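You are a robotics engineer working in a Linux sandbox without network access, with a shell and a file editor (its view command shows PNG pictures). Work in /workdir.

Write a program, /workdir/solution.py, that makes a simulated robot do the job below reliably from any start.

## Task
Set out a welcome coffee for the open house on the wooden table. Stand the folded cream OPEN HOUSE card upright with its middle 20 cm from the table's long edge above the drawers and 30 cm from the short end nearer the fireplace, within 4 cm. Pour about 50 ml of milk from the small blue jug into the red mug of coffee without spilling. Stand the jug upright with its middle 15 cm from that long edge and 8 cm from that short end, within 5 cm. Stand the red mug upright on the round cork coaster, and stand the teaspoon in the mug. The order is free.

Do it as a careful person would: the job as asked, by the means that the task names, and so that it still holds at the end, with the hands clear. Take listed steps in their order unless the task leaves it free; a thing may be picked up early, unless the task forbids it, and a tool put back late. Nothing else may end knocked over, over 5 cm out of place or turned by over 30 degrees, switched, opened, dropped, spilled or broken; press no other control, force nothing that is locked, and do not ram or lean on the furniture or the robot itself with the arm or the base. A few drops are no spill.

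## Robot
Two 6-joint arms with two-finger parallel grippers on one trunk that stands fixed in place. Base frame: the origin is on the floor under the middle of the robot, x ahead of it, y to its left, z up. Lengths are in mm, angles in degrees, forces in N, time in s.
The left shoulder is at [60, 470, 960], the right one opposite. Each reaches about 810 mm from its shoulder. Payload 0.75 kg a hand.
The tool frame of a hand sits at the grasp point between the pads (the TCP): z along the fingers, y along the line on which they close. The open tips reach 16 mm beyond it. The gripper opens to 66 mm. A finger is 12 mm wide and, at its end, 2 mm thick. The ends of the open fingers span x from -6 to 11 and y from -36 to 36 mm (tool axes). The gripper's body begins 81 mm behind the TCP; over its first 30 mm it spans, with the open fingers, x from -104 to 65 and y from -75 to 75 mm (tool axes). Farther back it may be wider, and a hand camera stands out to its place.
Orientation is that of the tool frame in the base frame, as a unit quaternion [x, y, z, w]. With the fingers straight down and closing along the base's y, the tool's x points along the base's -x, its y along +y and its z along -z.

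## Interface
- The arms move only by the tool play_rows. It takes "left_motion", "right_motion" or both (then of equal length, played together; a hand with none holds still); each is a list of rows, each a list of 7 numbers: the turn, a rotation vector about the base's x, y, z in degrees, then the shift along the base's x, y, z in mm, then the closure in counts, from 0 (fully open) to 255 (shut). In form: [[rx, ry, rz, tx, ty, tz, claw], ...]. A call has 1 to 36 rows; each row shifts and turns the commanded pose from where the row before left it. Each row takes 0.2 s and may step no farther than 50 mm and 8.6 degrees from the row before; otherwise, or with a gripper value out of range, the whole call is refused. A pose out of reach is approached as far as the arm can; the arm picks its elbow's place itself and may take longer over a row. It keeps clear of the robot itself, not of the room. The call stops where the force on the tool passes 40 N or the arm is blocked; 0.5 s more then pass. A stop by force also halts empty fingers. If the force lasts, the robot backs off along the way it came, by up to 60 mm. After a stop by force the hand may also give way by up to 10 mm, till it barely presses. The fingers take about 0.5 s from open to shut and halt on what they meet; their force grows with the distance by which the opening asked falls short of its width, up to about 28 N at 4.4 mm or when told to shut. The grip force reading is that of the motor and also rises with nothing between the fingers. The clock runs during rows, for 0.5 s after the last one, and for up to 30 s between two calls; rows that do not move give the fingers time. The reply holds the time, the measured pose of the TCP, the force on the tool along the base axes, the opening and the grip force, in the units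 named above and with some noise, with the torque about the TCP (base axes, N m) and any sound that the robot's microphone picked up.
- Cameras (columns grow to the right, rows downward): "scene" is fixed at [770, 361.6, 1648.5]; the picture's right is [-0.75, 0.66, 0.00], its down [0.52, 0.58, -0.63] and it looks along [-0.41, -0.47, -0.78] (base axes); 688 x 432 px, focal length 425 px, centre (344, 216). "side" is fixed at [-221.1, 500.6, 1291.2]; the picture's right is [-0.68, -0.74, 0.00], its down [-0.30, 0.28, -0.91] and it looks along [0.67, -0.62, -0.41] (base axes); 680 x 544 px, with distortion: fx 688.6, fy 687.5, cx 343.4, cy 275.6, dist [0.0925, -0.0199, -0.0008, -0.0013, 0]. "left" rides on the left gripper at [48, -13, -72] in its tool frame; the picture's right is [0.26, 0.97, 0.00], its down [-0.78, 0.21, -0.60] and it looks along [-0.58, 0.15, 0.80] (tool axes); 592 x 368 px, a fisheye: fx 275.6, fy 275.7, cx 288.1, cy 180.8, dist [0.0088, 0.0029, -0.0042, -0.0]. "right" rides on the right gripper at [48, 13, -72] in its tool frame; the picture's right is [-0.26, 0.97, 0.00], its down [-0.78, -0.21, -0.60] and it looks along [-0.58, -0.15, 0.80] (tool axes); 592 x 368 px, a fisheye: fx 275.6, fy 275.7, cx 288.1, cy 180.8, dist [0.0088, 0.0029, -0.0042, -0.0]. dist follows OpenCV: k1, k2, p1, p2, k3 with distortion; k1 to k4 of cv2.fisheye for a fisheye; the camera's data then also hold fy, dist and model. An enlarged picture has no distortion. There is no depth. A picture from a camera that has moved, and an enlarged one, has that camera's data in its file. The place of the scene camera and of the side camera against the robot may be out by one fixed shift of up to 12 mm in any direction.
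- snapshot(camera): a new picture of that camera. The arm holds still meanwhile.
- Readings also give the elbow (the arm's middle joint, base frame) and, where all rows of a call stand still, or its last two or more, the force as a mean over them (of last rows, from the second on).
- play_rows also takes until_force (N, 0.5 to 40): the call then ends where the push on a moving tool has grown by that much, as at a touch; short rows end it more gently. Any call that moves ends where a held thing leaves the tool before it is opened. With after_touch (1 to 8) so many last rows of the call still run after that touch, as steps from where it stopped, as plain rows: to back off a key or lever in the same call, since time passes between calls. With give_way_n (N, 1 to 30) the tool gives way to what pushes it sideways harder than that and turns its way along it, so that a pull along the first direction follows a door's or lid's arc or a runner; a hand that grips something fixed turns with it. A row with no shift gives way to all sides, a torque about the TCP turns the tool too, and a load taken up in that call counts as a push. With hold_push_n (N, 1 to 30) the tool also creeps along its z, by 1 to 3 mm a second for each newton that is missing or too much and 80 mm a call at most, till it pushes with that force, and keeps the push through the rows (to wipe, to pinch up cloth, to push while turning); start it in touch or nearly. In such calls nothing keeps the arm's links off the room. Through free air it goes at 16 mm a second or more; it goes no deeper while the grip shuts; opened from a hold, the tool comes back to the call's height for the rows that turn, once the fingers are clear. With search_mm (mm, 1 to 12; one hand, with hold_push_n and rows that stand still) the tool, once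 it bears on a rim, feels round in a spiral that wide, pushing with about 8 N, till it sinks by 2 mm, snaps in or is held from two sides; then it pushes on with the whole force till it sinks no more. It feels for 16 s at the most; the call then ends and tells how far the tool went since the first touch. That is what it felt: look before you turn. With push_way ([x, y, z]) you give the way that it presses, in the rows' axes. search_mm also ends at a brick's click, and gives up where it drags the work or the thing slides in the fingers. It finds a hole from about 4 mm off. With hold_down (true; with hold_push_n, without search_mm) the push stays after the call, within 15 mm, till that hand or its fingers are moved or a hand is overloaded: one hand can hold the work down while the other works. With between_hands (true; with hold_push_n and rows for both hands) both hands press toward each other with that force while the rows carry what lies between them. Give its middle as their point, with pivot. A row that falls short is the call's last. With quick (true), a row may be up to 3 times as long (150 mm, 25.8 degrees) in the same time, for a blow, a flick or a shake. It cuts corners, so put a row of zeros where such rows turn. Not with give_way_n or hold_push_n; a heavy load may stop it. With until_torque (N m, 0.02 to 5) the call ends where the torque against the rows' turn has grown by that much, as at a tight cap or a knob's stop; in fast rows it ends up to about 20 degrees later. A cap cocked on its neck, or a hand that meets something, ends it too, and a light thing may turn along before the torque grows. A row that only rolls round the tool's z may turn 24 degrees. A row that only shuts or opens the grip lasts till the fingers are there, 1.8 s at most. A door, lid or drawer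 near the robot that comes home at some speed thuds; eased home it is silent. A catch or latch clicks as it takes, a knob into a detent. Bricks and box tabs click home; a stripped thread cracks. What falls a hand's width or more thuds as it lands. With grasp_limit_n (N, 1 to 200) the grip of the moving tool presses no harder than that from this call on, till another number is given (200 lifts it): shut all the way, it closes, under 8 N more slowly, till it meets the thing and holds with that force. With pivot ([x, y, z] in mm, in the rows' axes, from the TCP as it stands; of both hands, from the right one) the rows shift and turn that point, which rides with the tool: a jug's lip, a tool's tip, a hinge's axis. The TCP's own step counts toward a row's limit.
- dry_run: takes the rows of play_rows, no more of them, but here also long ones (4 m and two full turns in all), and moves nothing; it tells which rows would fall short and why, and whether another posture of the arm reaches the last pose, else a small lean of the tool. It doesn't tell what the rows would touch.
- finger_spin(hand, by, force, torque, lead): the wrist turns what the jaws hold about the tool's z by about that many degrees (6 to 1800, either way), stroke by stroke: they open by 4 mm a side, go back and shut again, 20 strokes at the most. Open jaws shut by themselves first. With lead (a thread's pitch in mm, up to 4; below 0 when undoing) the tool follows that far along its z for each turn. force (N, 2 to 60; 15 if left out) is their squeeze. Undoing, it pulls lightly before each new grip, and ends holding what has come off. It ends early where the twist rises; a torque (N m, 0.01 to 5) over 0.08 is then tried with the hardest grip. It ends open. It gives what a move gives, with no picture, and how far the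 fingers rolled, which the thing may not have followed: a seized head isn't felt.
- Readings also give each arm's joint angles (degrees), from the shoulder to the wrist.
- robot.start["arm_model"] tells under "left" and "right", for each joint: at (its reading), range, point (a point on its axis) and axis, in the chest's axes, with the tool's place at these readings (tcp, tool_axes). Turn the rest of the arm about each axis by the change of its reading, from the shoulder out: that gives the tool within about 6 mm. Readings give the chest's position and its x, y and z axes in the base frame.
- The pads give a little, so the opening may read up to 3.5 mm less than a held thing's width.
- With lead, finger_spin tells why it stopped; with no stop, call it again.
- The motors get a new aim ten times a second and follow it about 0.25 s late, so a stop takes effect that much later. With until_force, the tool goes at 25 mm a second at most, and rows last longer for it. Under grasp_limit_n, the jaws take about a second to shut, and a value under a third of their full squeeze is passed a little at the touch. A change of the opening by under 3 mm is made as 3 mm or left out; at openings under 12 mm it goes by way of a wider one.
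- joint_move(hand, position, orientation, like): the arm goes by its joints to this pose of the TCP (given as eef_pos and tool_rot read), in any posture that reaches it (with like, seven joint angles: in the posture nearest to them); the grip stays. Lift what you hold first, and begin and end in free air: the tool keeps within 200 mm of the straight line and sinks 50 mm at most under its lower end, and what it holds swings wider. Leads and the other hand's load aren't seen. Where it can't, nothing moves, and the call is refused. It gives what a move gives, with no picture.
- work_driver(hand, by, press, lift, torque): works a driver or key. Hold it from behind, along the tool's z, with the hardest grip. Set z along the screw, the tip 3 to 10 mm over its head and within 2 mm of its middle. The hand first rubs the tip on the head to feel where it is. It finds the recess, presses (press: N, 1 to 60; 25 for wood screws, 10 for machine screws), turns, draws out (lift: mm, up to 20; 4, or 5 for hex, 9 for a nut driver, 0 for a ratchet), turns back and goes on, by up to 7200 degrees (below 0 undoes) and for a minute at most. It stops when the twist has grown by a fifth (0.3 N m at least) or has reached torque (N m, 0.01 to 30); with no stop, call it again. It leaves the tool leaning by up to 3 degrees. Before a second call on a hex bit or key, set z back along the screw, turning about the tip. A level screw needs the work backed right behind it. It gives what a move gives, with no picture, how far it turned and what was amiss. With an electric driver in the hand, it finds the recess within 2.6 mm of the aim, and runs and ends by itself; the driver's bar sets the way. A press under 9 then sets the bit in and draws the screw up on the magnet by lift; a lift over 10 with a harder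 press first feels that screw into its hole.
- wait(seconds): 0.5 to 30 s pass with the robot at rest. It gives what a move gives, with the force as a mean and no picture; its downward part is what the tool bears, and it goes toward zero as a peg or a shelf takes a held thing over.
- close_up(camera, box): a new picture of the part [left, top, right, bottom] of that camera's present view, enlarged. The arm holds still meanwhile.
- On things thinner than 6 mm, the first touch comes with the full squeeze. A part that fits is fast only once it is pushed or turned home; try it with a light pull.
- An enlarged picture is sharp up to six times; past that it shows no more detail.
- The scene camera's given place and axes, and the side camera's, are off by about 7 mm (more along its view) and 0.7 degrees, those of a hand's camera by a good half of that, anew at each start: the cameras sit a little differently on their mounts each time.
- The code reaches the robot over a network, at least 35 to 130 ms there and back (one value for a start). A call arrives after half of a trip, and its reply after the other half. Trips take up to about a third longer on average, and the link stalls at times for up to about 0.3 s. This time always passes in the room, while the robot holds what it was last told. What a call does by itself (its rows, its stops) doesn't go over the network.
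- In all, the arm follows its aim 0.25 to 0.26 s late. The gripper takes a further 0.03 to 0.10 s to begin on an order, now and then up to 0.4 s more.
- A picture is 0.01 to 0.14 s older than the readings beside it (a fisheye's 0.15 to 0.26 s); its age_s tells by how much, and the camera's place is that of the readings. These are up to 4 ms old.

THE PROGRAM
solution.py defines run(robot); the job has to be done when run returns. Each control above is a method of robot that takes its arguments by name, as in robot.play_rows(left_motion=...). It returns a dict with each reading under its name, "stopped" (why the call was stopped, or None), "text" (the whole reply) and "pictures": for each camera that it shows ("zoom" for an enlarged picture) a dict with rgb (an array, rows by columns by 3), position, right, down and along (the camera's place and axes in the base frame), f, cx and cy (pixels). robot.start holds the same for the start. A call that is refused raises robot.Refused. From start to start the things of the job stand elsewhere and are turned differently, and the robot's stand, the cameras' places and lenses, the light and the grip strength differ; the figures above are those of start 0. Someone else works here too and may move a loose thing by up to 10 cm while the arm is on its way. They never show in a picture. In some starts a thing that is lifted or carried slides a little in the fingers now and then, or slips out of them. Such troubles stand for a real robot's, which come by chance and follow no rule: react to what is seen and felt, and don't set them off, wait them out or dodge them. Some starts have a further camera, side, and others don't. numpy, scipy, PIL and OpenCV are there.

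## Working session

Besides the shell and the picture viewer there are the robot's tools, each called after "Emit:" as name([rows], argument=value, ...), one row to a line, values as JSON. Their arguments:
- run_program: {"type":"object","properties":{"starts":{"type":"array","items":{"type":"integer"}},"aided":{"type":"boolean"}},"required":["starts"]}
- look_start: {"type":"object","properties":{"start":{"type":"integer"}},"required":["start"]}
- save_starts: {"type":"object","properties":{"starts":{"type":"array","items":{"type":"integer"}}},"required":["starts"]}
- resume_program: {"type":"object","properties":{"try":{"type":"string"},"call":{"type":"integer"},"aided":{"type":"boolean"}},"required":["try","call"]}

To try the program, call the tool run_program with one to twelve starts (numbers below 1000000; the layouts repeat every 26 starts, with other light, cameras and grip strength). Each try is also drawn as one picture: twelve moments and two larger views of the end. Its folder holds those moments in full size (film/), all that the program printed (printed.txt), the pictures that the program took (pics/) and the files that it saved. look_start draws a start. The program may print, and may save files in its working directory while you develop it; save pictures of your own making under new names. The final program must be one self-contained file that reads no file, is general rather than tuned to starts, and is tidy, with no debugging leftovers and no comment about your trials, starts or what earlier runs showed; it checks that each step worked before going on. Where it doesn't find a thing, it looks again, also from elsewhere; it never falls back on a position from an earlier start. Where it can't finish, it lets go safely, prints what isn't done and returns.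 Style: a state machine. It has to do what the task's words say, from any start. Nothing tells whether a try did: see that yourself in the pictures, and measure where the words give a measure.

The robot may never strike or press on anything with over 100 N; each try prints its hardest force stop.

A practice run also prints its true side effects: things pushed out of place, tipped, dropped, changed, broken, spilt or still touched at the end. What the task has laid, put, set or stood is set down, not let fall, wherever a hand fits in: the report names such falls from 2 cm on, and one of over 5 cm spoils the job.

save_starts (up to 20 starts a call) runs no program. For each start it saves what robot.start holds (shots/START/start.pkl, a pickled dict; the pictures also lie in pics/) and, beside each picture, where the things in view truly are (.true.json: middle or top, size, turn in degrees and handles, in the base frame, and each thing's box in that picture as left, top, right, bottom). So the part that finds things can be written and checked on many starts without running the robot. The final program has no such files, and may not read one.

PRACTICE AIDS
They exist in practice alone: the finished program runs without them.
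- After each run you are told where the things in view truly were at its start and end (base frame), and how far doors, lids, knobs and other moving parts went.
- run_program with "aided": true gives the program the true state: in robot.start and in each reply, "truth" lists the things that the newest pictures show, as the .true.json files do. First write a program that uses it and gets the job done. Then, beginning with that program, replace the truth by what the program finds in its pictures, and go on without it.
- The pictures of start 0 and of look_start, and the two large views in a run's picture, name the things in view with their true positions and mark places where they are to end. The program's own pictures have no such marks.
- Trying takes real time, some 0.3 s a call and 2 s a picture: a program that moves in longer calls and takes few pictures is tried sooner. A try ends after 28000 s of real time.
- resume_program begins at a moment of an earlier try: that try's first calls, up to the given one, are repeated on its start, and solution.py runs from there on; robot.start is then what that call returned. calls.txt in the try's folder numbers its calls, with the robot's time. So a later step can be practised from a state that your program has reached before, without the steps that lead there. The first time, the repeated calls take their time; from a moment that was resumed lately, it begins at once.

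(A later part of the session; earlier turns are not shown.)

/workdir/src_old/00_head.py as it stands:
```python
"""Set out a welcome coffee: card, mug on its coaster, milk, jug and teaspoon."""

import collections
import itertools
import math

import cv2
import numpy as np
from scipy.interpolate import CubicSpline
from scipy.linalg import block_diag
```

View /workdir/m1.png

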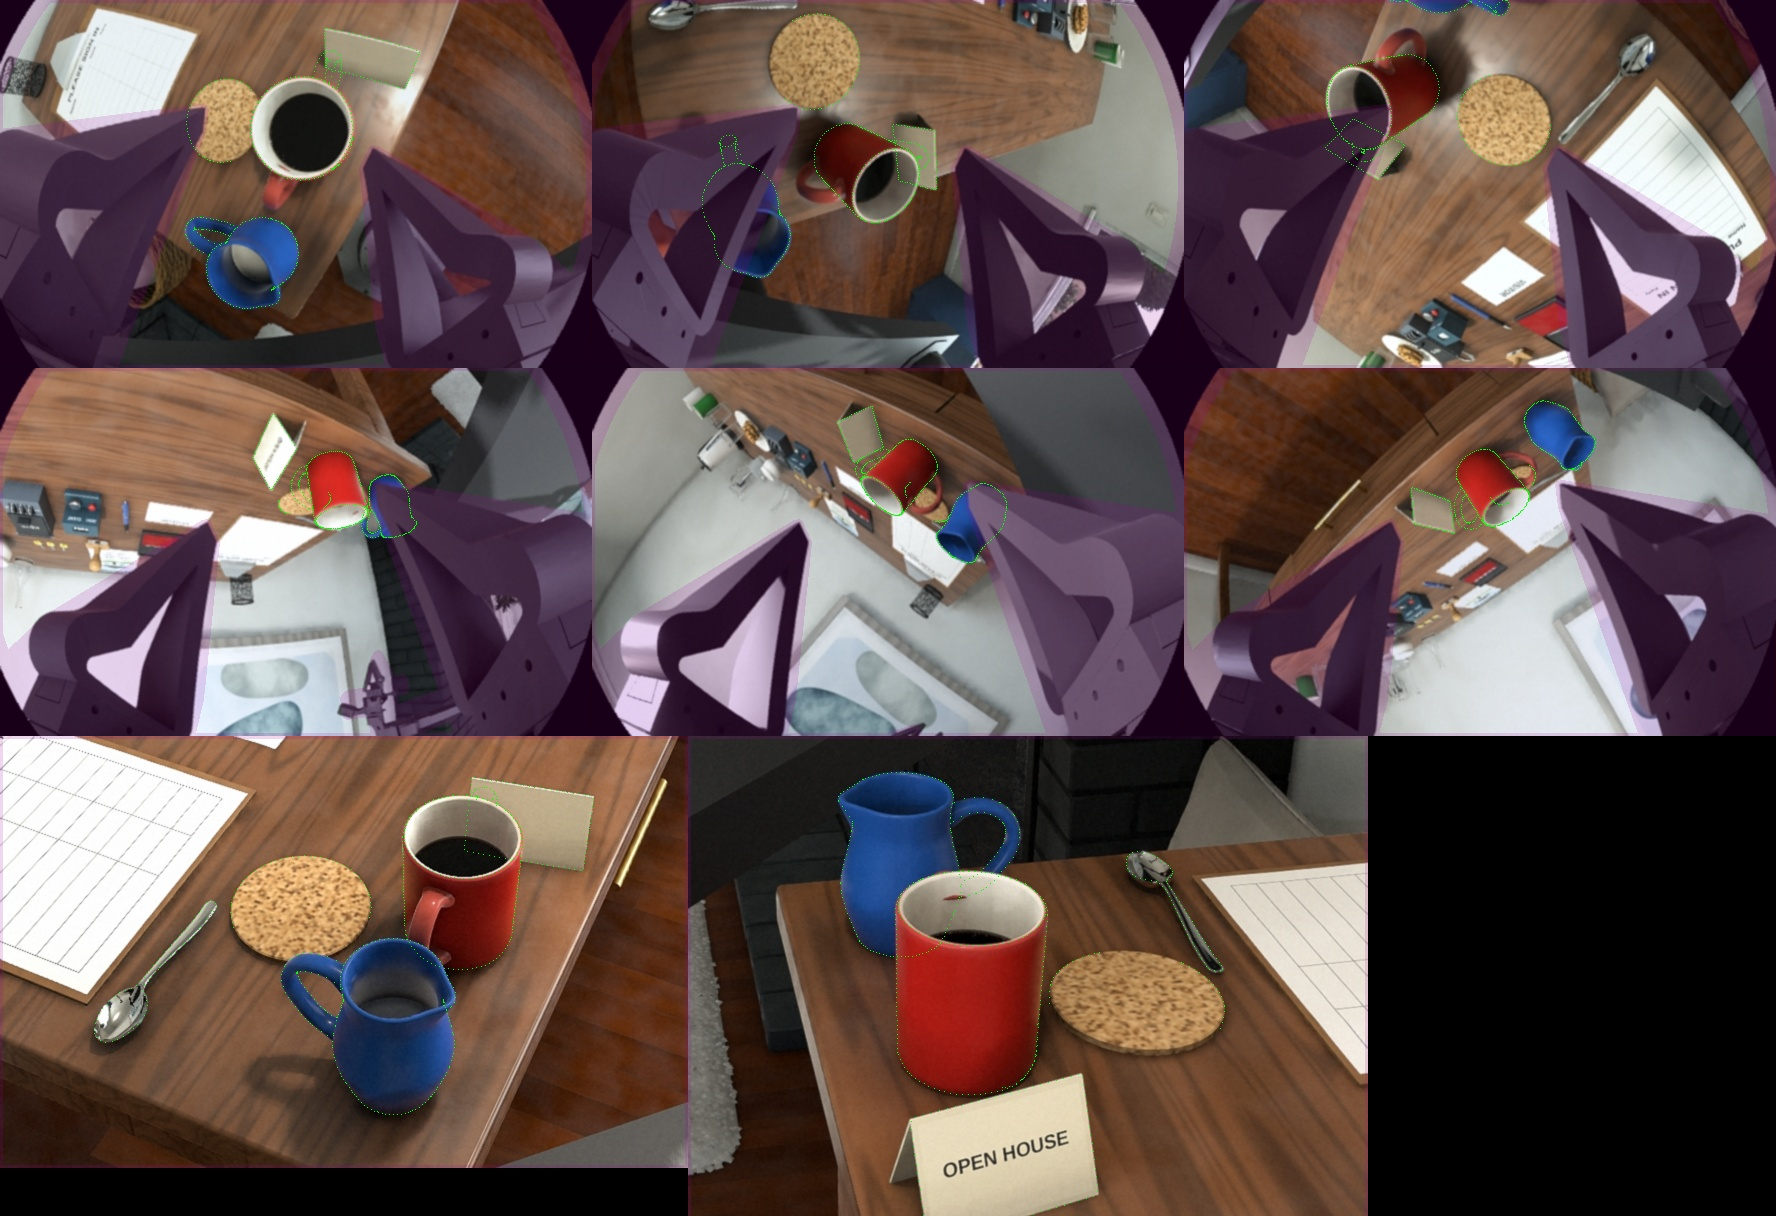

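```bash
cd /workdir && ls && wc -l src/*.py && cat build.sh && cat src/00_head.py src/10_geometry.py
```

```text
__pycache__
build.sh
dev
m1.png
m2.png
pics
runs
shots
solution.py
src
src_old
start0
    16 src/00_head.py
   126 src/10_geometry.py
   259 src/20_shapes.py
    85 src/25_belief.py
   359 src/30_vision.py
   144 src/40_arm.py
   172 src/45_motion.py
   270 src/50_room.py
   290 src/60_plan.py
   112 src/65_grips.py
   551 src/90_job.py
  2384 total
#!/bin/bash
# build.sh : solution.py = parts.  build.sh dev/hooks.py : with the logging hooks appended
cd /workdir
cat src/*.py $@ > solution.py
python -m py_compile solution.py && wc -l solution.py
"""Set out a welcome coffee: card, mug on its coaster, milk, jug and teaspoon."""

import collections
import contextlib
import functools
import itertools
import math

import cv2
import numpy as np
from scipy.interpolate import CubicSpline
from scipy.linalg import block_diag
from scipy.optimize import linprog
from scipy.spatial.distance import cdist
from scipy.spatial.transform import Rotation

# ----------------------------------------------------------------------------
# Geometry. Millimetres and degrees; a pose is a 4 x 4 matrix.
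# ----------------------------------------------------------------------------

UP = np.array([0.0, 0.0, 1.0])


def first(pair):
    return pair[0]


def unit(v):
    v = np.asarray(v, float)
    return v / np.maximum(np.linalg.norm(v, axis=-1, keepdims=True), 1e-9)


def length(v):
    return float(np.linalg.norm(v))


def rot(vector):
    return cv2.Rodrigues(np.radians(np.asarray(vector, float)))[0]


def rot_x(angle):
    c, s = math.cos(math.radians(angle)), math.sin(math.radians(angle))
    return np.array([[1, 0, 0], [0, c, -s], [0, s, c]])


def rot_y(angle):
    c, s = math.cos(math.radians(angle)), math.sin(math.radians(angle))
    return np.array([[c, 0, s], [0, 1, 0], [-s, 0, c]])


def rot_z(angle):
    c, s = math.cos(math.radians(angle)), math.sin(math.radians(angle))
    return np.array([[c, -s, 0], [s, c, 0], [0, 0, 1]])


def rotvec(R):
    return np.degrees(cv2.Rodrigues(np.ascontiguousarray(R, dtype=float))[0].ravel())


def pose(R=None, p=(0, 0, 0)):
    T = np.eye(4)
    if R is not None:
        T[:3, :3] = R
    T[:3, 3] = p
    return T


def inv(T):
    return pose(T[:3, :3].T, -T[:3, :3].T @ T[:3, 3])


def apply(T, points):
    return np.asarray(points, float) @ T[:3, :3].T + T[:3, 3]


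def shifted(T, by):
    return pose(None, by) @ T


def backed(T, distance):
    return T @ pose(None, [0, 0, -distance])


def twisted(T, twist):
    """The pose turned about its own origin by twist[:3], then shifted by twist[3:]."""
    return pose(rot(twist[:3]) @ T[:3, :3], T[:3, 3] + twist[3:])


def twist_between(A, B):
    return np.r_[rotvec(B[:3, :3] @ A[:3, :3].T), B[:3, 3] - A[:3, 3]]


def blend(A, B, share):
    return twisted(A, share * twist_between(A, B))


def heading(angle):
    return rot_z(angle)[:, 0]


def bearing(v):
    return math.degrees(math.atan2(v[1], v[0]))


def wrap(angle):
    return (angle + 180) % 360 - 180


def lean(T):
    """How far the z axis of a pose is from upright."""
    return math.degrees(math.acos(np.clip(T[2, 2], -1, 1)))


def yaw_of(T):
    return np.degrees(np.arctan2(T[..., 1, 0], T[..., 0, 0]))


def standing(xy, yaw, z):
    return pose(rot_z(yaw), [xy[0], xy[1], z])


def tool_axes(z, x_hint):
    z = unit(z)
    x = unit(x_hint - z * (z @ x_hint))
    return np.column_stack([x, np.cross(z, x), z])


def polyline(points, spacing):
    """Evenly spread points along a polyline."""
    points = np.asarray(points, float)
    run = np.r_[0, np.cumsum(np.linalg.norm(np.diff(points, axis=0), axis=1))]
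    at = np.linspace(0, run[-1], max(2, int(run[-1] / spacing) + 1))
    return np.stack([np.interp(at, run, c) for c in points.T], -1)


def square_grid(radius, step):
    """Level offsets that fill a square."""
    ticks = np.arange(-round(radius / step), round(radius / step) + 1) * step
    x, y = np.meshgrid(ticks, ticks)
    return np.stack([x.ravel(), y.ravel(), 0.0 * x.ravel()], -1)
```

```bash
cd /workdir && cat src/20_shapes.py src/25_belief.py
```

```text
# ----------------------------------------------------------------------------
# Colours and shapes of the things. A shape has its origin on the table.
# ----------------------------------------------------------------------------

TABLE_Z = 760.0
# Steel on wood is less warm in colour than the ground; before any other ground it is just unlike it.
METALS = ("steel", "shiny")


def tint(rgb, kind):
    """How much colours look like a material, from 0 to 1."""
    r, g, b = rgb[..., 0] + 10, rgb[..., 1] + 10, rgb[..., 2] + 10
    if kind == "blue":
        like = ((b - r) / (b + r) + 0.12) / 0.55
    elif kind == "red":
        like = ((r - g - np.abs(g - b)) / (r + g) - 0.07) / 0.3
    elif kind == "white":
        like = np.log(np.minimum(np.minimum(r, g), b) / 65) / 1.2
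    elif kind == "dark":
        like = np.log(135 / np.maximum(np.maximum(r, g), b)) / 0.8
    else:
        warm, yellow = np.log(r / g), np.log(g / b)
        lit = np.clip((g - 35) / 45, 0, 1)
        if kind == "cork":
            like = np.clip((yellow - warm + 0.04) / 0.17, 0, 1) * np.clip((yellow - 0.1) / 0.15, 0, 1) * lit
        elif kind == "cream":
            off = 1.5 * np.maximum(warm - 0.09, 0) + 2 * np.maximum(-warm - 0.04, 0)
            like = (np.minimum(yellow - warm, 0.12) - off + 0.2) / 0.3 * lit
        else:
            like = np.minimum(0.6 - warm - yellow, 0.55 + warm + yellow) / 0.45
    return np.clip(like, 0, 1)


def contrast(inside, outside, kind):
    """How much two colours look like the inner and the outer side of a material's outline, up to 1."""
    if kind not in METALS:
        return tint(inside, kind) - tint(outside, kind)
    change = np.log((inside + 20) / (outside + 20))
    unlike = np.minimum(np.abs(change).max(-1) / 0.7, 1)
    if kind == "shiny":
        return unlike
    cooler = (change[..., 2] - change[..., 0]) / 0.3
    return np.clip(cooler * (1 + 2 * unlike), -1, 1) * tint(inside, kind)


class Skin:
    """A smooth surface, given as a grid of points that closes round its second axis."""

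    def __init__(self, grid, kind):
        self.kind = kind
        self.points = grid
        self.normals = unit(np.cross(np.roll(grid, -1, 1) - np.roll(grid, 1, 1), np.gradient(grid, axis=0)))

    def outline(self, eye):
        p, n = self.points, self.normals
        facing = (n * (p - eye)).sum(-1)
        found = []
        for a, b in (((p, n, facing), [np.roll(x, -1, 1) for x in (p, n, facing)]),
                     ([x[:-1] for x in (p, n, facing)], [x[1:] for x in (p, n, facing)])):
            at = a[2] * b[2] < 0
            w = (a[2][at] / (a[2][at] - b[2][at]))[:, None]
            found.append([a[k][at] * (1 - w) + b[k][at] * w for k in (0, 1)])
        return np.vstack([f[0] for f in found]), unit(np.vstack([f[1] for f in found]))


class Edge:
    """The border of a flat patch of colour, within a span of x, that is seen from the side `face` or from both."""

    def __init__(self, corners, kind, face=None, spacing=4.0, span=(-np.inf, np.inf)):
        self.kind, self.face = kind, face
        loop = np.vstack([corners, corners[:1]]).astype(float)
        line = polyline(loop, spacing)
        points = (line[1:] + line[:-1]) / 2
        keep = (points[:, 0] >= span[0]) & (points[:, 0] < span[1])
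        self.points, self.along = points[keep], unit(np.diff(line, axis=0))[keep]
        self.normal = unit(np.cross(loop[:-1], loop[1:]).sum(0))

    def outline(self, eye):
        view = eye - self.points
        side = np.sign(view @ self.normal)
        keep = np.ones(len(view), bool) if self.face is None else unit(view) @ unit(self.face) > 0.12
        return self.points[keep], unit(np.cross(self.along, view) * side[:, None])[keep]


def circle(radius, z, count=72):
    a = np.linspace(0, 2 * np.pi, count, endpoint=False)
    return np.stack([radius * np.cos(a), radius * np.sin(a), z + 0 * a], -1)


def lathe(profile, bulge=None):
    profile = np.asarray(profile, float)
    rings = np.vstack([polyline(profile[k:k + 2], 3.0)[:-1] for k in range(len(profile) - 1)] + [profile[-1:]])
    a = np.linspace(-np.pi, np.pi, 72, endpoint=False)[None]
    z = rings[:, :1] + 0 * a
    r = rings[:, 1:] + (bulge(z, a) if bulge else 0)
    return np.stack([r * np.cos(a), r * np.sin(a), z], -1)


def level_gap(across, up):
    """Signed distance from a body, given how far outside it a point is sideways and in height."""
    return np.hypot(np.maximum(across, 0), np.maximum(up, 0)) + np.minimum(np.maximum(across, up), 0)


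class Vessel:
    """A round body with a ring handle toward its x axis."""

    turns, turn_step, blob_error, extent = 360, 8, 64, 56.0

    def __init__(self, kind, profile, handle, thick, wide, bulge=None, rim=None):
        self.kind, self.profile = kind, np.array(profile, float)
        self.height, self.radius = self.profile.max(0)
        self.middle = np.array([0, 0, self.height / 2])
        curve = CubicSpline(np.linspace(0, 1, len(handle)), handle)
        t, a = np.linspace(0, 1, 27), np.linspace(0, 2 * np.pi, 16, endpoint=False)[None]
        x, z = curve(t).T[:, :, None]
        dx, dz = unit(curve(t, 1)).T[:, :, None]
        tube = np.stack([x + thick * dz * np.cos(a), wide * np.sin(a) + 0 * x, z - thick * dx * np.cos(a)], -1)
        self.handle, self.tube = np.hstack([x, 0 * x, z])[::2], (thick + wide) / 2
        self.body = [Skin(lathe(profile, bulge), kind)]
        if rim:
            self.body.append(Edge(circle(rim, self.height), "white", UP, 3.0))
        self.parts = self.body + [Skin(tube, kind)]
        self.cloud = np.vstack([self.body[0].points[1::4, ::6].reshape(-1, 3), self.body[0].points[-2, ::6],
                                tube[::3, ::4].reshape(-1, 3)])
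        self.feet = np.vstack([circle(radius, 0, 36) for radius in np.arange(self.profile[1, 1], 0, -4)])

    def bulk(self, p):
        across = np.hypot(p[..., 0], p[..., 1]) - np.interp(p[..., 2], *self.profile[1:-1].T)
        return level_gap(across, np.maximum(-p[..., 2], p[..., 2] - self.height))

    def gap(self, p):
        to_handle = np.sqrt(((p[..., None, :] - self.handle) ** 2).sum(-1).min(-1))
        return np.minimum(self.bulk(p), to_handle - self.tube)


class Disc:
    """The coaster."""

    kind, radius, height = "cork", 50.0, 6.0
    turns, turn_step, blob_error, extent = 0, 1, 20, 50.0
    middle = np.array([0, 0, 6.0])

    def __init__(self):
        self.parts = self.body = [Skin(lathe([(0, 48), (0.5, 50), (5.3, 50), (6, 49)]), "cork")]
        self.cloud = circle(self.radius, self.height, 24)

    def gap(self, p):
        return level_gap(np.hypot(p[..., 0], p[..., 1]) - self.radius, p[..., 2] - self.height)

    bulk = gap


class Tent:
    """The folded card, with its ridge along x."""

    kind, radius, height = "cream", 35.0, 55.0
    turns, turn_step, blob_error, extent = 180, 6, 28, 50.0
    middle = np.array([0, 0, 28.0])
    half_length, half_base = 45.0, 23.0

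    def __init__(self):
        x, h = self.half_length, self.height
        sides = [np.array([[-x, y, 0], [x, y, 0], [x, 0, h], [-x, 0, h]]) for y in (self.half_base, -self.half_base)]
        self.parts = self.body = [Edge(s, "cream", np.array([0, h * np.sign(s[0, 1]), self.half_base])) for s in sides]
        self.cloud = np.vstack([part.points[::3] for part in self.parts] + sides)
        self.feet = np.vstack([polyline(side[:2], 4) for side in sides])

    def gap(self, p):
        slope = math.atan2(self.half_base, self.height)
        across = np.abs(p[..., 1]) * math.cos(slope) + (p[..., 2] - self.height) * math.sin(slope)
        up = np.maximum(p[..., 2] - self.height, -p[..., 2])
        return level_gap(np.maximum(across, up), np.abs(p[..., 0]) - self.half_length)

    bulk = gap


class Spoon:
    """The teaspoon, with its origin under the bowl and its handle toward x."""

    radius, height = 14.0, 14.0
    turns, turn_step, blob_error, extent = 360, 3, 8, 120.0
    middle, tip, end = np.array([(0, 0, 10.0), (-22, 0, 11.0), (117.6, 0, 3.1)])
    # Along the spoon: x, half width, height of the edge.
    stations = np.array([(-22.0, 1.3, 11.1), (-19.0, 7.2, 11.2), (-11.7, 11.4, 11.1), (-1.6, 14.2, 10.7),
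                         (8.5, 14.0, 10.7), (16.7, 10.2, 11.7), (22.6, 2.9, 13.0), (35.3, 1.8, 13.6), (60.1, 2.9, 9.2),
                         (84.8, 4.0, 4.2), (109.7, 4.6, 1.9), (115.7, 4.1, 2.7), (117.6, 1.6, 3.1)])
    feet = polyline([(-12, 0, 4), (0, 0, 0), (15, 0, 6), (35, 0, 12), (85, 0, 3), (110, 0, 0)], 2)

    def __init__(self, kind, spans):
        self.kind = kind
        border = np.vstack([self.stations * [1, -1, 1], self.stations[::-1]])
        self.parts = self.body = [Edge(border, kind, span=span) for span in spans]
        self.cloud = np.vstack([part.points[::2] for part in self.parts] + [border[:1] * [1, 0, 0]])

    def gap(self, p):
        x, half, top = self.stations.T
        across = np.abs(p[..., 1]) - np.interp(p[..., 0], x, half)
        along = np.maximum(x[0] - p[..., 0], p[..., 0] - x[-1])
        return level_gap(np.maximum(across, along), np.abs(p[..., 2] - np.interp(p[..., 0], x, top) + 3) - 3)

    def bulk(self, p):
        return np.full(p.shape[:-1], 99.0)


class Slab:
    """The plate of the robot's trunk."""

    middle, half, extent = np.array([-14.0, 0, 800]), np.array([188.0, 604, 37]), 640.0
    cloud = middle + half * np.array(list(itertools.product((1, -1), repeat=3)))

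    def gap(self, p):
        beyond = np.abs(p - self.middle) - self.half
        return level_gap(beyond[..., :2].max(-1), beyond[..., 2])

    bulk = gap


def spout(z, angle):
    return 8.5 * np.clip((z - 81.8) / 18.2, 0, 1) * np.exp(-((np.pi - np.abs(angle)) / 0.34) ** 2)


# Profiles are pairs of height and radius; handles are pairs of distance from the axis and height.
JUG = Vessel("blue",
             profile=[(0, 23.0), (0.3, 26.1), (1.5, 27.5), (10, 30.5), (20, 33.9), (30, 36.7), (38, 37.5), (46, 36.4),
                      (56, 34.2), (66, 31.9), (76, 30.0), (84, 29.7), (92, 30.2), (98.5, 31.1), (99.7, 30.9),
                      (100, 29.0)],
             handle=[(33.0, 29.8), (50.4, 33.0), (60.5, 42.9), (69.3, 56.6), (68.9, 74.4), (53.3, 87.0), (30.0, 83.0)],
             thick=4.3, wide=6.6, bulge=spout)
MUG = Vessel("red",
             profile=[(0, 32.0), (0.5, 34.8), (2, 37.0), (5, 38.0), (20, 38.3), (50, 38.9), (93, 39.6), (94.6, 39.5),
                      (95, 37.0)],
             handle=[(37.3, 21.4), (54.6, 24.4), (65.4, 39.0), (70.8, 52.0), (69.0, 67.2), (57.1, 79.9), (38.0, 76.2)],
             thick=4.6, wide=7.3, rim=38.5)
JUG_LIP, MUG_BORE, MUG_FLOOR = np.array([-39.0, 0, 100]), 35.5, 7.0
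SHAPES = {"jug": JUG, "mug": MUG, "coaster": Disc(), "card": Tent(), "spoon": Spoon("steel", [(-25, 22), (22, 120)])}
# Off the table the spoon mirrors whatever is round it, and in the mug only its handle shows.
HELD_SPOON, DIPPED_SPOON = Spoon("shiny", [(-25, 120)]), Spoon("shiny", [(60, 120)])


def resting(shape, T, centre, radius):
    """The lowest pose of a shape under a pose, with a coaster of this radius lying about a centre."""
    level = standing(T[:2, 3], yaw_of(T), TABLE_Z)
    ground = Disc.height * (np.linalg.norm((apply(level, shape.feet) - centre)[:, :2], axis=1) < radius)
    if not ground.any():
        return level
    plane = np.insert(shape.feet[:, :2], 2, 1, axis=1)
    slope_x, slope_y, height = linprog(plane.mean(0), -plane, shape.feet[:, 2] - ground, bounds=(None, None)).x
    return level @ pose(rot(np.degrees([slope_y, -slope_x, 0])), height * UP)


def spoon_in_mug(turn, slope, foot=None):
    """The spoon's pose in the mug, leaning toward `turn` with its tip `foot` behind the middle of the floor.
    Without `foot` it rests on the rim."""
    if foot is None:
        foot = (MUG.height - MUG_FLOOR) * math.tan(math.radians(slope)) - MUG_BORE + 8
    R = rot_y(slope - 90)
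    return pose(rot_z(turn)) @ pose(R, [-foot, 0, MUG_FLOOR + 1] - R @ Spoon.tip)


# ----------------------------------------------------------------------------
# Estimation. Cameras, joints and things each have six numbers that are fitted together.
# ----------------------------------------------------------------------------

class Placed:
    """A pose under estimation: a guess, relative to a parent if there is one, and its correction."""

    def __init__(self, guess, parent=None):
        self.put(guess, parent)

    def put(self, guess, parent=None):
        self.guess, self.parent, self.value = guess, parent, np.zeros(6)

    @property
    def local(self):
        return self.guess @ pose(rot(self.value[:3]), self.value[3:])

    @property
    def T(self):
        return self.local if self.parent is None else self.parent.T @ self.local

    @property
    def at(self):
        return self.T[:3, 3]

    def rides_on(self, other):
        return self is other or isinstance(self.parent, Placed) and self.parent.rides_on(other)

    def lever(self):
        """The twist about the base's origin for one unit of each number of the correction."""
        T = self.T
        R = T[:3, :3]
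        return np.block([[R, 0 * R], [np.radians(np.cross(T[:3, 3], R.T).T), R]])


class Joints:
    """An arm's joint readings, with the offsets between them and the true angles as the correction."""

    parent = None

    def __init__(self, kinematics):
        self.kinematics, self.read, self.value = kinematics, np.zeros(6), np.zeros(6)

    @property
    def T(self):
        return self.kinematics.tool(self.read + self.value)

    def lever(self):
        return self.kinematics.jacobian(self.read + self.value, np.zeros(3))


class Belief:
    """The joint Gaussian distribution of the corrections."""

    def __init__(self):
        self.blocks, self.mean, self.cov = [], np.zeros(0), np.zeros((0, 0))

    def dismiss(self, block):
        keep = np.repeat([b is not block for b in self.blocks], 6).astype(bool)
        self.blocks = [b for b in self.blocks if b is not block]
        self.mean, self.cov = self.mean[keep], self.cov[keep][:, keep]

    def admit(self, block, spread):
        """Estimate a block afresh, with these standard deviations about its present value."""
        self.dismiss(block)
        self.blocks.append(block)
        self.mean, self.cov = np.r_[self.mean, block.value], block_diag(self.cov, np.diag(np.square(spread)))

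    @property
    def values(self):
        return np.concatenate([b.value for b in self.blocks])

    def assume(self, values):
        for block, value in zip(self.blocks, values.reshape(-1, 6)):
            block.value = value.copy()

    def lever(self, placed):
        L = np.zeros((6, len(self.blocks), 6))
        while placed is not None:
            if placed in self.blocks:
                L[:, self.blocks.index(placed)] = placed.lever()
            placed = placed.parent
        return L.reshape(6, -1)
```

```bash
cd /workdir && cat src/30_vision.py
```

```text
# ----------------------------------------------------------------------------
# Vision: outlines of the shapes are laid over the pictures and fitted to edges.
# ----------------------------------------------------------------------------

class Thing(Placed):
    def __init__(self, shape, guess, parent=None):
        super().__init__(guess, parent)
        self.shape = shape

    def place(self, T, parent):
        self.put(inv(parent.T) @ T, parent)

    @property
    def yaw(self):
        return yaw_of(self.T)

    @property
    def cloud(self):
        return apply(self.T, self.shape.cloud)

    def gap(self, points):
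        return self.shape.gap(apply(inv(self.T), points))

    def hides(self, points, eye):
        """Which of the points lie behind this thing."""
        back = inv(self.T)
        p, eye = apply(back, points), apply(back, eye)
        way = unit(eye - p)
        nearest = ((self.shape.middle - p) * way).sum(-1, keepdims=True)
        farthest = np.linalg.norm(eye - p, axis=-1, keepdims=True)
        depth = np.clip(nearest + np.linspace(-1, 1, 15) * self.shape.extent, 4, farthest)
        return self.shape.bulk(p[:, None] + way[:, None] * depth[..., None]).min(1, initial=99) < 0.5

    def outline(self, eye, parts=None):
        """Each part with the points and outward normals of its visible outline."""
        T = self.T
        local = apply(inv(T), eye)
        for part in parts or self.shape.parts:
            p, n = part.outline(local)
            depth = np.arange(-90, 91, 6.0) if isinstance(part, Skin) else np.arange(6, 91, 6.0)
            ray = (p + 1.5 * n)[:, None] + unit(local - p)[:, None] * depth[:, None]
            keep = self.shape.bulk(ray).min(1) > (0 if isinstance(part, Skin) else -2)
            if keep.any():
                yield part, apply(T, p[keep]), n[keep] @ T[:3, :3].T


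def camera_pose(data):
    u, _, v = np.linalg.svd(np.column_stack([data["right"], data["down"], data["along"]]))
    return pose(u @ v, data["position"])


class Picture:
    """A picture, its lens and the estimated place of its camera."""

    def __init__(self, data, camera):
        self.camera = camera
        self.rgb = cv2.GaussianBlur(np.asarray(data["rgb"], np.float32), (0, 0), 0.6)
        self.focal = np.array([data["f"], data.get("fy", data["f"])], float)
        self.centre = np.array([data["cx"], data["cy"]], float)
        self.model, self.dist = data.get("model"), data.get("dist")
        self.free = np.zeros(self.rgb.shape[:2], np.float32)
        self.free[3:-3, 3:-3] = 1
        if self.model == "fisheye":
            v, u = np.indices(self.free.shape)
            self.free[np.hypot(u - self.centre[0], v - self.centre[1]) > 1.08 * self.focal[0]] = 0
        self.tints = {}
        self.refresh()

    def refresh(self):
        self.T = self.camera.T
        self.eye = self.T[:3, 3]

    def project(self, points):
        q = (np.asarray(points, float) - self.eye) @ self.T[:3, :3]
        if self.model == "fisheye":
            r = np.maximum(np.hypot(q[..., 0], q[..., 1]), 1e-9)
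            angle = np.arctan2(r, q[..., 2])
            bent = angle * np.polyval([*self.dist[::-1], 1], np.minimum(angle, 1.3) ** 2)
            xy = q[..., :2] * (bent / r)[..., None]
        else:
            xy = np.clip(q[..., :2] / np.maximum(q[..., 2:], 1e-3), -20, 20)
            if self.model:
                k1, k2, p1, p2, k3 = self.dist
                x, y = xy[..., 0], xy[..., 1]
                r2 = np.minimum(x * x + y * y, 1.0)
                gain = np.polyval([k3, k2, k1, 1], r2)
                xy = np.stack([x * gain + 2 * p1 * x * y + p2 * (r2 + 2 * x * x),
                               y * gain + 2 * p2 * x * y + p1 * (r2 + 2 * y * y)], -1)
        return xy * self.focal + self.centre

    def pixel_size(self, points):
        return np.linalg.norm(np.asarray(points) - self.eye, axis=-1) / self.focal[0]

    def hide(self, clouds):
        """Leave out what lies behind these convex bodies."""
        for cloud in clouds:
            ahead = cloud[(cloud - self.eye) @ self.T[:3, 2] > 10]
            if len(ahead) > 2:
                hull = cv2.convexHull(np.round(self.project(ahead)).astype(np.int32))
                cv2.fillConvexPoly(self.free, hull, 0)
                cv2.polylines(self.free, [hull], True, 0, 5)

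    def read(self, layer, pixels):
        """Values of a layer of the picture at an array of pixels."""
        flat = pixels.reshape(-1, 2).astype(np.float32)
        padded = np.zeros((len(flat) // 1024 + 1, 1024, 2), np.float32)
        padded.reshape(-1, 2)[:len(flat)] = flat
        values = cv2.remap(layer, padded, None, cv2.INTER_LINEAR)
        return values.reshape(-1, *layer.shape[2:])[:len(flat)].reshape(pixels.shape[:-1] + layer.shape[2:])

    def likeness(self, kind, points):
        """The tint at points of the room, and whether they are in view."""
        if kind not in self.tints:
            self.tints[kind] = cv2.GaussianBlur(tint(self.rgb, kind), (0, 0), 0.7)
        pixels = self.project(points)
        return self.read(self.tints[kind], pixels), self.read(self.free, pixels) > 0.99

    def parted(self, kind, inside, outside):
        """The contrast between pairs of points on the two sides of an outline; zero where they are out of view."""
        if kind in METALS:
            pixels = self.project(np.stack([inside, outside]))
            return contrast(*self.read(self.rgb, pixels), kind) * (self.read(self.free, pixels) > 0.99).all(0)
        like, seen = self.likeness(kind, np.stack([inside, outside]))
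        return (like[0] - like[1]) * seen.all(0)

    def edges(self, kind, points, normals, reach):
        """How far along its normal, within reach (mm), each outline point meets the edge of its colour."""
        size = self.pixel_size(points)
        step = np.maximum(size / 2, reach / 24)[:, None]
        ticks = np.arange(-32, 33)
        pixels = self.project(points[:, None] + normals[:, None] * (step * ticks)[..., None])
        rgb, free = self.read(self.rgb, pixels), self.read(self.free, pixels) > 0.99
        offsets = step * ticks[4:-4]
        limit = np.maximum(reach, 2 * size)[:, None]
        drop = contrast(rgb[:, :-8], rgb[:, 8:], kind) * (free[:, :-8] & free[:, 8:] & (np.abs(offsets) <= limit))
        rows = np.arange(len(points))
        best = np.argmax(drop * (1 - 0.4 * (offsets / limit) ** 2), axis=1)
        slope = np.linalg.norm(rgb[:, 2:-6] - rgb[:, 6:-2], axis=-1) * (np.abs(np.arange(57) - best[:, None]) <= 4)
        peak = np.maximum(slope - 0.65 * slope.max(1, keepdims=True), 0) + 1e-9
        return (peak * offsets).sum(1) / peak.sum(1), drop[rows, best] > 0.22, free[:, 28] & free[:, 36]


def agreement(picture, thing, twists, parts=None, slack=2.2):
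    """How well the outline parts the thing's colour from the ground, with the thing moved by each of
    many twists about the base's origin."""
    total, count = np.zeros(len(twists)), 0
    for part, p, n in thing.outline(picture.eye, parts):
        share = len(p)
        keep = np.linspace(0, share - 1, min(50, share)).astype(int)
        p, n = p[keep], n[keep] * np.maximum(slack, 1.3 * picture.pixel_size(p[keep]))[:, None]
        moved = p + twists[:, None, 3:]
        if twists[:, :3].any():
            moved = moved + np.cross(np.radians(twists[:, None, :3]), p)
        total += share * picture.parted(part.kind, moved - n, moved + n).mean(1)
        count += share
    return total / max(count, 1)


def slides(radius, step):
    grid = square_grid(radius, step)
    return np.hstack([0 * grid, grid])


def sweep(pictures, shape, start, radius, step=4.0):
    """Slide and turn a shape to where its outline agrees best with the pictures: (score, pose)."""
    tried = slides(radius, step)
    if isinstance(shape, (Vessel, Disc)):
        scores = sum(agreement(p, Thing(shape, start), tried, shape.body, 0.7 * step) for p in pictures)
        start = twisted(start, tried[scores.argmax()])
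        tried = slides(2, 2)
    best = -np.inf, None
    for angle in np.arange(0, shape.turns or 1, shape.turn_step):
        trial = Thing(shape, start @ pose(rot_z(angle)))
        scores = sum(agreement(p, trial, tried) for p in pictures)
        if scores.max() > best[0]:
            best = scores.max(), twisted(trial.T, tried[scores.argmax()])
    return best


def search(pictures, shape, around, radius, tries=4):
    """The likeliest place of a shape on the level through `around`: (score, pose)."""
    step = 4.0
    spots = square_grid(radius, step) + around
    side = math.isqrt(len(spots))
    ring = np.round(circle(1.8 * shape.radius / step, 0, 10)[:, :2]).astype(int)
    blobs = np.zeros((side, side), np.float32)
    for picture in pictures:
        pixels = picture.project(spots + shape.middle).reshape(side, side, 2)
        rgb = cv2.GaussianBlur(picture.read(picture.rgb, pixels), (0, 0), 0.2 * shape.radius / step)
        apart = np.array([contrast(rgb, np.roll(rgb, shift, (0, 1)), shape.kind) for shift in ring])
        blobs += (apart.mean(0) - 0.5 * apart.std(0)) * picture.read(picture.free, pixels)
    blobs = cv2.GaussianBlur(blobs, (0, 0), 0.55 * shape.radius / step)
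    peaks = np.flatnonzero((blobs == cv2.dilate(blobs, np.ones((9, 9)))) & (blobs > 0.03))
    found = [sweep(pictures, shape, pose(None, spots[k]), shape.blob_error)
             for k in peaks[np.argsort(-blobs.ravel()[peaks])][:tries]]
    return max(found, key=first, default=(-np.inf, None))


def swing(pictures, thing):
    """Turn and slide a held thing between the fingers to where it agrees best with the pictures: (score, pose)."""
    hand = thing.parent.T
    across = square_grid(8, 2.0)[:, [0, 2, 1]] @ hand[:3, :3].T
    tried, best = np.hstack([0 * across, across]), (-np.inf, None)
    for angle in range(-36, 37, 2):
        trial = Thing(thing.shape, hand @ pose(rot_y(angle)) @ thing.local)
        scores = sum(agreement(p, trial, tried) for p in pictures)
        scores -= 0.006 * np.linalg.norm(across, axis=1) + 0.002 * abs(angle)
        if scores.max() > best[0]:
            best = scores.max(), twisted(trial.T, tried[scores.argmax()])
    return best


def align(belief, picture, things, cov):
    """Try places for a camera that is known only roughly (cov: of its twist), and take the one that agrees best."""
    cov = cov + 1e-6 * np.eye(6)
    random = np.random.default_rng(0)
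    best, root = np.zeros(6), np.linalg.cholesky(cov)
    picture.refresh()
    for scale, count in ((1.3, 1200), (0.6, 400), (0.3, 300), (0.15, 200)):
        twists = np.vstack([best, best + scale * random.standard_normal((count, 6)) @ root.T])
        scores = sum(agreement(picture, t, -twists, slack=1.5 + 2.5 * scale) for t in things)
        scores -= 0.008 * (np.linalg.solve(root, twists.T) ** 2).sum(0)
        best = twists[scores.argmax()]
    own = picture.camera
    while own not in belief.blocks:
        own = own.parent
    own.value = own.value + np.linalg.solve(own.lever(), best)
    picture.refresh()


def adjust(belief, pictures, things, reaches=(7, 5, 3.5, 2.5, 1.8, 1.5), blockers=()):
    """Fit the belief's values to the edges in the pictures. Returns the covariance after the fit and,
    by thing, picture and part, the shares of the outline that met an edge and that were in view."""
    prior = np.linalg.inv(belief.cov)
    for reach in reaches:
        shares = [np.zeros((len(pictures), len(thing.shape.parts), 2)) for thing in things]
        found = [(np.zeros((0, len(prior))), *np.zeros((3, 0)))]
        levers = [belief.lever(thing) for thing in things]
        for i, picture in enumerate(pictures):
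            picture.refresh()
            own = belief.lever(picture.camera)
            for j, thing in enumerate(things):
                outline = list(thing.outline(picture.eye))
                whole = sum(len(p) for _, p, _ in outline)
                for part, p, n in outline:
                    count = max(len(p), 15)
                    keep = picture.read(picture.free, picture.project(p)) > 0.99
                    for other in blockers:
                        if other is not thing and keep.any():
                            keep[keep] = ~other.hides(p[keep], picture.eye)
                    if not keep.any():
                        continue
                    p, n = p[keep], n[keep]
                    offset, met, seen = picture.edges(part.kind, p, n, reach)
                    sigma = np.hypot(0.5 * picture.pixel_size(p), 0.35)
                    close = met & seen & (np.abs(offset) < 2.5 * sigma)
                    shares[j][i, thing.shape.parts.index(part)] = close.sum() / count, seen.sum() / count
                    rows = np.hstack([np.radians(np.cross(p, n)), n])[met] @ (levers[j] - own)
                    found.append((rows, offset[met], sigma[met], np.full(met.sum(), min(1.0, 50 / whole))))
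        A, want, sigma, weight = map(np.concatenate, zip(*found))
        step = np.zeros(len(prior))
        for scale in (0.8 * reach, 0.5 * reach, 0.3 * reach, 0.25 * reach):
            w = weight / sigma ** 2 / (1 + ((A @ step - want) / np.maximum(scale, 1.3 * sigma)) ** 2) ** 2
            cov = np.linalg.inv(prior + A.T @ (A * w[:, None]))
            step = cov @ (prior @ (belief.mean - belief.values) + A.T @ (w * want))
        belief.assume(belief.values + step)
    for picture in pictures:
        picture.refresh()
    return (cov + cov.T) / 2, shares


def find_corner(pictures, inside, blockers):
    """The corner of the table near the points `inside`, from the edges that the pictures agree on at the table's
    height; the long edge faces the robot. Returns (score, pose): x runs from the long edge inward, y outward along
    the long edge."""
    step, centre = 3.0, np.r_[inside.mean(0)[:2], TABLE_Z]
    grid = square_grid(540, step) + centre
    side = math.isqrt(len(grid))
    maps = []
    for picture in pictures:
        picture.refresh()
        pixels = picture.project(grid)
        seen = (picture.read(picture.free, pixels) > 0.99) & (picture.pixel_size(grid) < 3.5)
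        for thing in blockers:
            shadow = thing.cloud
            share = (picture.eye[2] - TABLE_Z) / np.maximum(picture.eye[2] - shadow[:, 2:], 10)
            shadow = (picture.eye + (shadow - picture.eye) * share - grid[0])[:, :2] / step
            hull = cv2.convexHull(shadow.astype(np.int32))
            seen &= cv2.fillConvexPoly(np.ones((side, side), np.uint8), hull, 0).ravel() > 0
        colour = np.log(picture.read(picture.rgb, pixels) + 15)
        maps.append(np.column_stack([colour, seen]).astype(np.float32).reshape(side, side, 4))
    best, middle = (0.0, None), (side - 1) / 2
    outward = bearing(centre)
    for yaw in np.arange(outward - 60, outward + 60, 1.0):
        sums = np.zeros((2, 2, side, side), np.float32)
        for flat in maps:
            turned = cv2.warpAffine(flat, cv2.getRotationMatrix2D((middle, middle), yaw, 1), (side, side))
            for k, run in enumerate(((1, 13), (13, 1))):
                smooth = cv2.blur(turned, run)
                a, b = np.roll(smooth, 1, 1 - k), np.roll(smooth, -1, 1 - k)
                seen = np.minimum(a[..., 3], b[..., 3]) > 0.995
                change = functools.reduce(np.maximum, cv2.split(cv2.absdiff(a, b))[:3])
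                sums[k] += np.minimum(change / 0.3, 1) * seen, seen
        edge = sums[:, 0] / (sums[:, 1] + 0.7)
        long_edge = cv2.boxFilter(edge[0], -1, (1, 170), anchor=(0, 169), borderType=cv2.BORDER_CONSTANT)
        short_edge = cv2.boxFilter(edge[1], -1, (110, 1), anchor=(0, 0), borderType=cv2.BORDER_CONSTANT)
        frame = standing(centre, yaw, TABLE_Z)
        local = apply(inv(frame), inside)
        ticks = (np.arange(side) - middle) * step
        room_x, room_y = local[:, 0].min() - ticks[None], ticks[:, None] - local[:, 1].max()
        facing = ticks[None] - inv(frame)[0, 3] > 150
        score = (long_edge + short_edge) * (facing & (room_x > 8) & (room_x < 200) & (room_y > 8) & (room_y < 200))
        row, column = np.unravel_index(score.argmax(), score.shape)
        if score.max() > best[0]:
            best = score.max(), frame @ pose(None, [ticks[column], ticks[row], 0])
    return best


def handle_shows(picture, poses):
    """For each pose of the spoon, how clearly its handle shows as a strip unlike the ground on both its sides."""
    x = np.arange(76, 115, 3.0)
    half, z = (np.interp(x, Spoon.stations[:, 0], Spoon.stations[:, k]) for k in (1, 2))
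    spine = np.array([apply(T, np.column_stack([x, 0 * x, z])) for T in poses])
    broadside = np.cross(poses[:, None, :3, 0], unit(picture.eye - spine))
    across = unit(broadside)
    wide = half * np.abs((across * poses[:, None, :3, 1]).sum(-1)) + np.maximum(2.5, 1.5 * picture.pixel_size(spine))
    pixels = picture.project([spine + side * across * wide[..., None] for side in (-1, 0, 1)])
    left, middle, right = picture.read(picture.rgb, pixels)
    apart = np.minimum(contrast(middle, left, "shiny"), contrast(middle, right, "shiny")) * (1 - tint(middle, "red"))
    return (apart * (picture.read(picture.free, pixels) > 0.99).all(0) * (broadside ** 2).sum(-1)).mean(1)


LEVELS = np.arange(30, 88, 0.25)


def waterline(picture, mug, blockers):
    """For each of the levels, how clearly the mug's far wall changes there from the drink to bare china."""
    picture.camera, mug, belief = Placed(picture.T), Thing(MUG, mug.T), Belief()
    belief.admit(mug, [0.3, 0.3, 1, 2, 2, 2])
    adjust(belief, [picture], [mug], (4, 2.5, 1.5, 1))
    eye = apply(inv(mug.T), picture.eye)
    ring = np.array([MUG_BORE * heading(bearing(eye) + a) for a in range(116, 245, 4)])
    wall = ring + np.arange(LEVELS[0] - 1, LEVELS[-1] + 1.1, 0.25)[:, None, None] * UP
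    mouth = wall + (eye - wall) * (MUG.height - wall[..., 2:]) / (eye[2] - wall[..., 2:])
    points = apply(mug.T, wall)
    pixels = picture.project(points)
    seen = (np.hypot(mouth[..., 0], mouth[..., 1]) < MUG_BORE - 1.5) & (picture.read(picture.free, pixels) > 0.99)
    for thing in blockers:
        hidden = thing.hides(points[::8].reshape(-1, 3), picture.eye).reshape(-1, len(ring))
        seen &= ~np.repeat(hidden, 8, 0)[:len(wall)]
    if not seen[-24:].any():
        return np.zeros(len(LEVELS))
    red, _, blue = np.moveaxis(np.log(picture.read(picture.rgb, pixels) + 20), -1, 0)
    warm = red - blue
    china = np.median(warm[-24:][seen[-24:]])
    step = np.clip(np.maximum((warm[:-8] - warm[8:]) / 0.25, (blue[8:] - blue[:-8]) / 0.8), 0, 1)
    return (step * np.clip(1.6 - np.abs(warm[8:] - china) / 0.2, 0, 1) * seen[8:] * seen[:-8]).mean(1)
```

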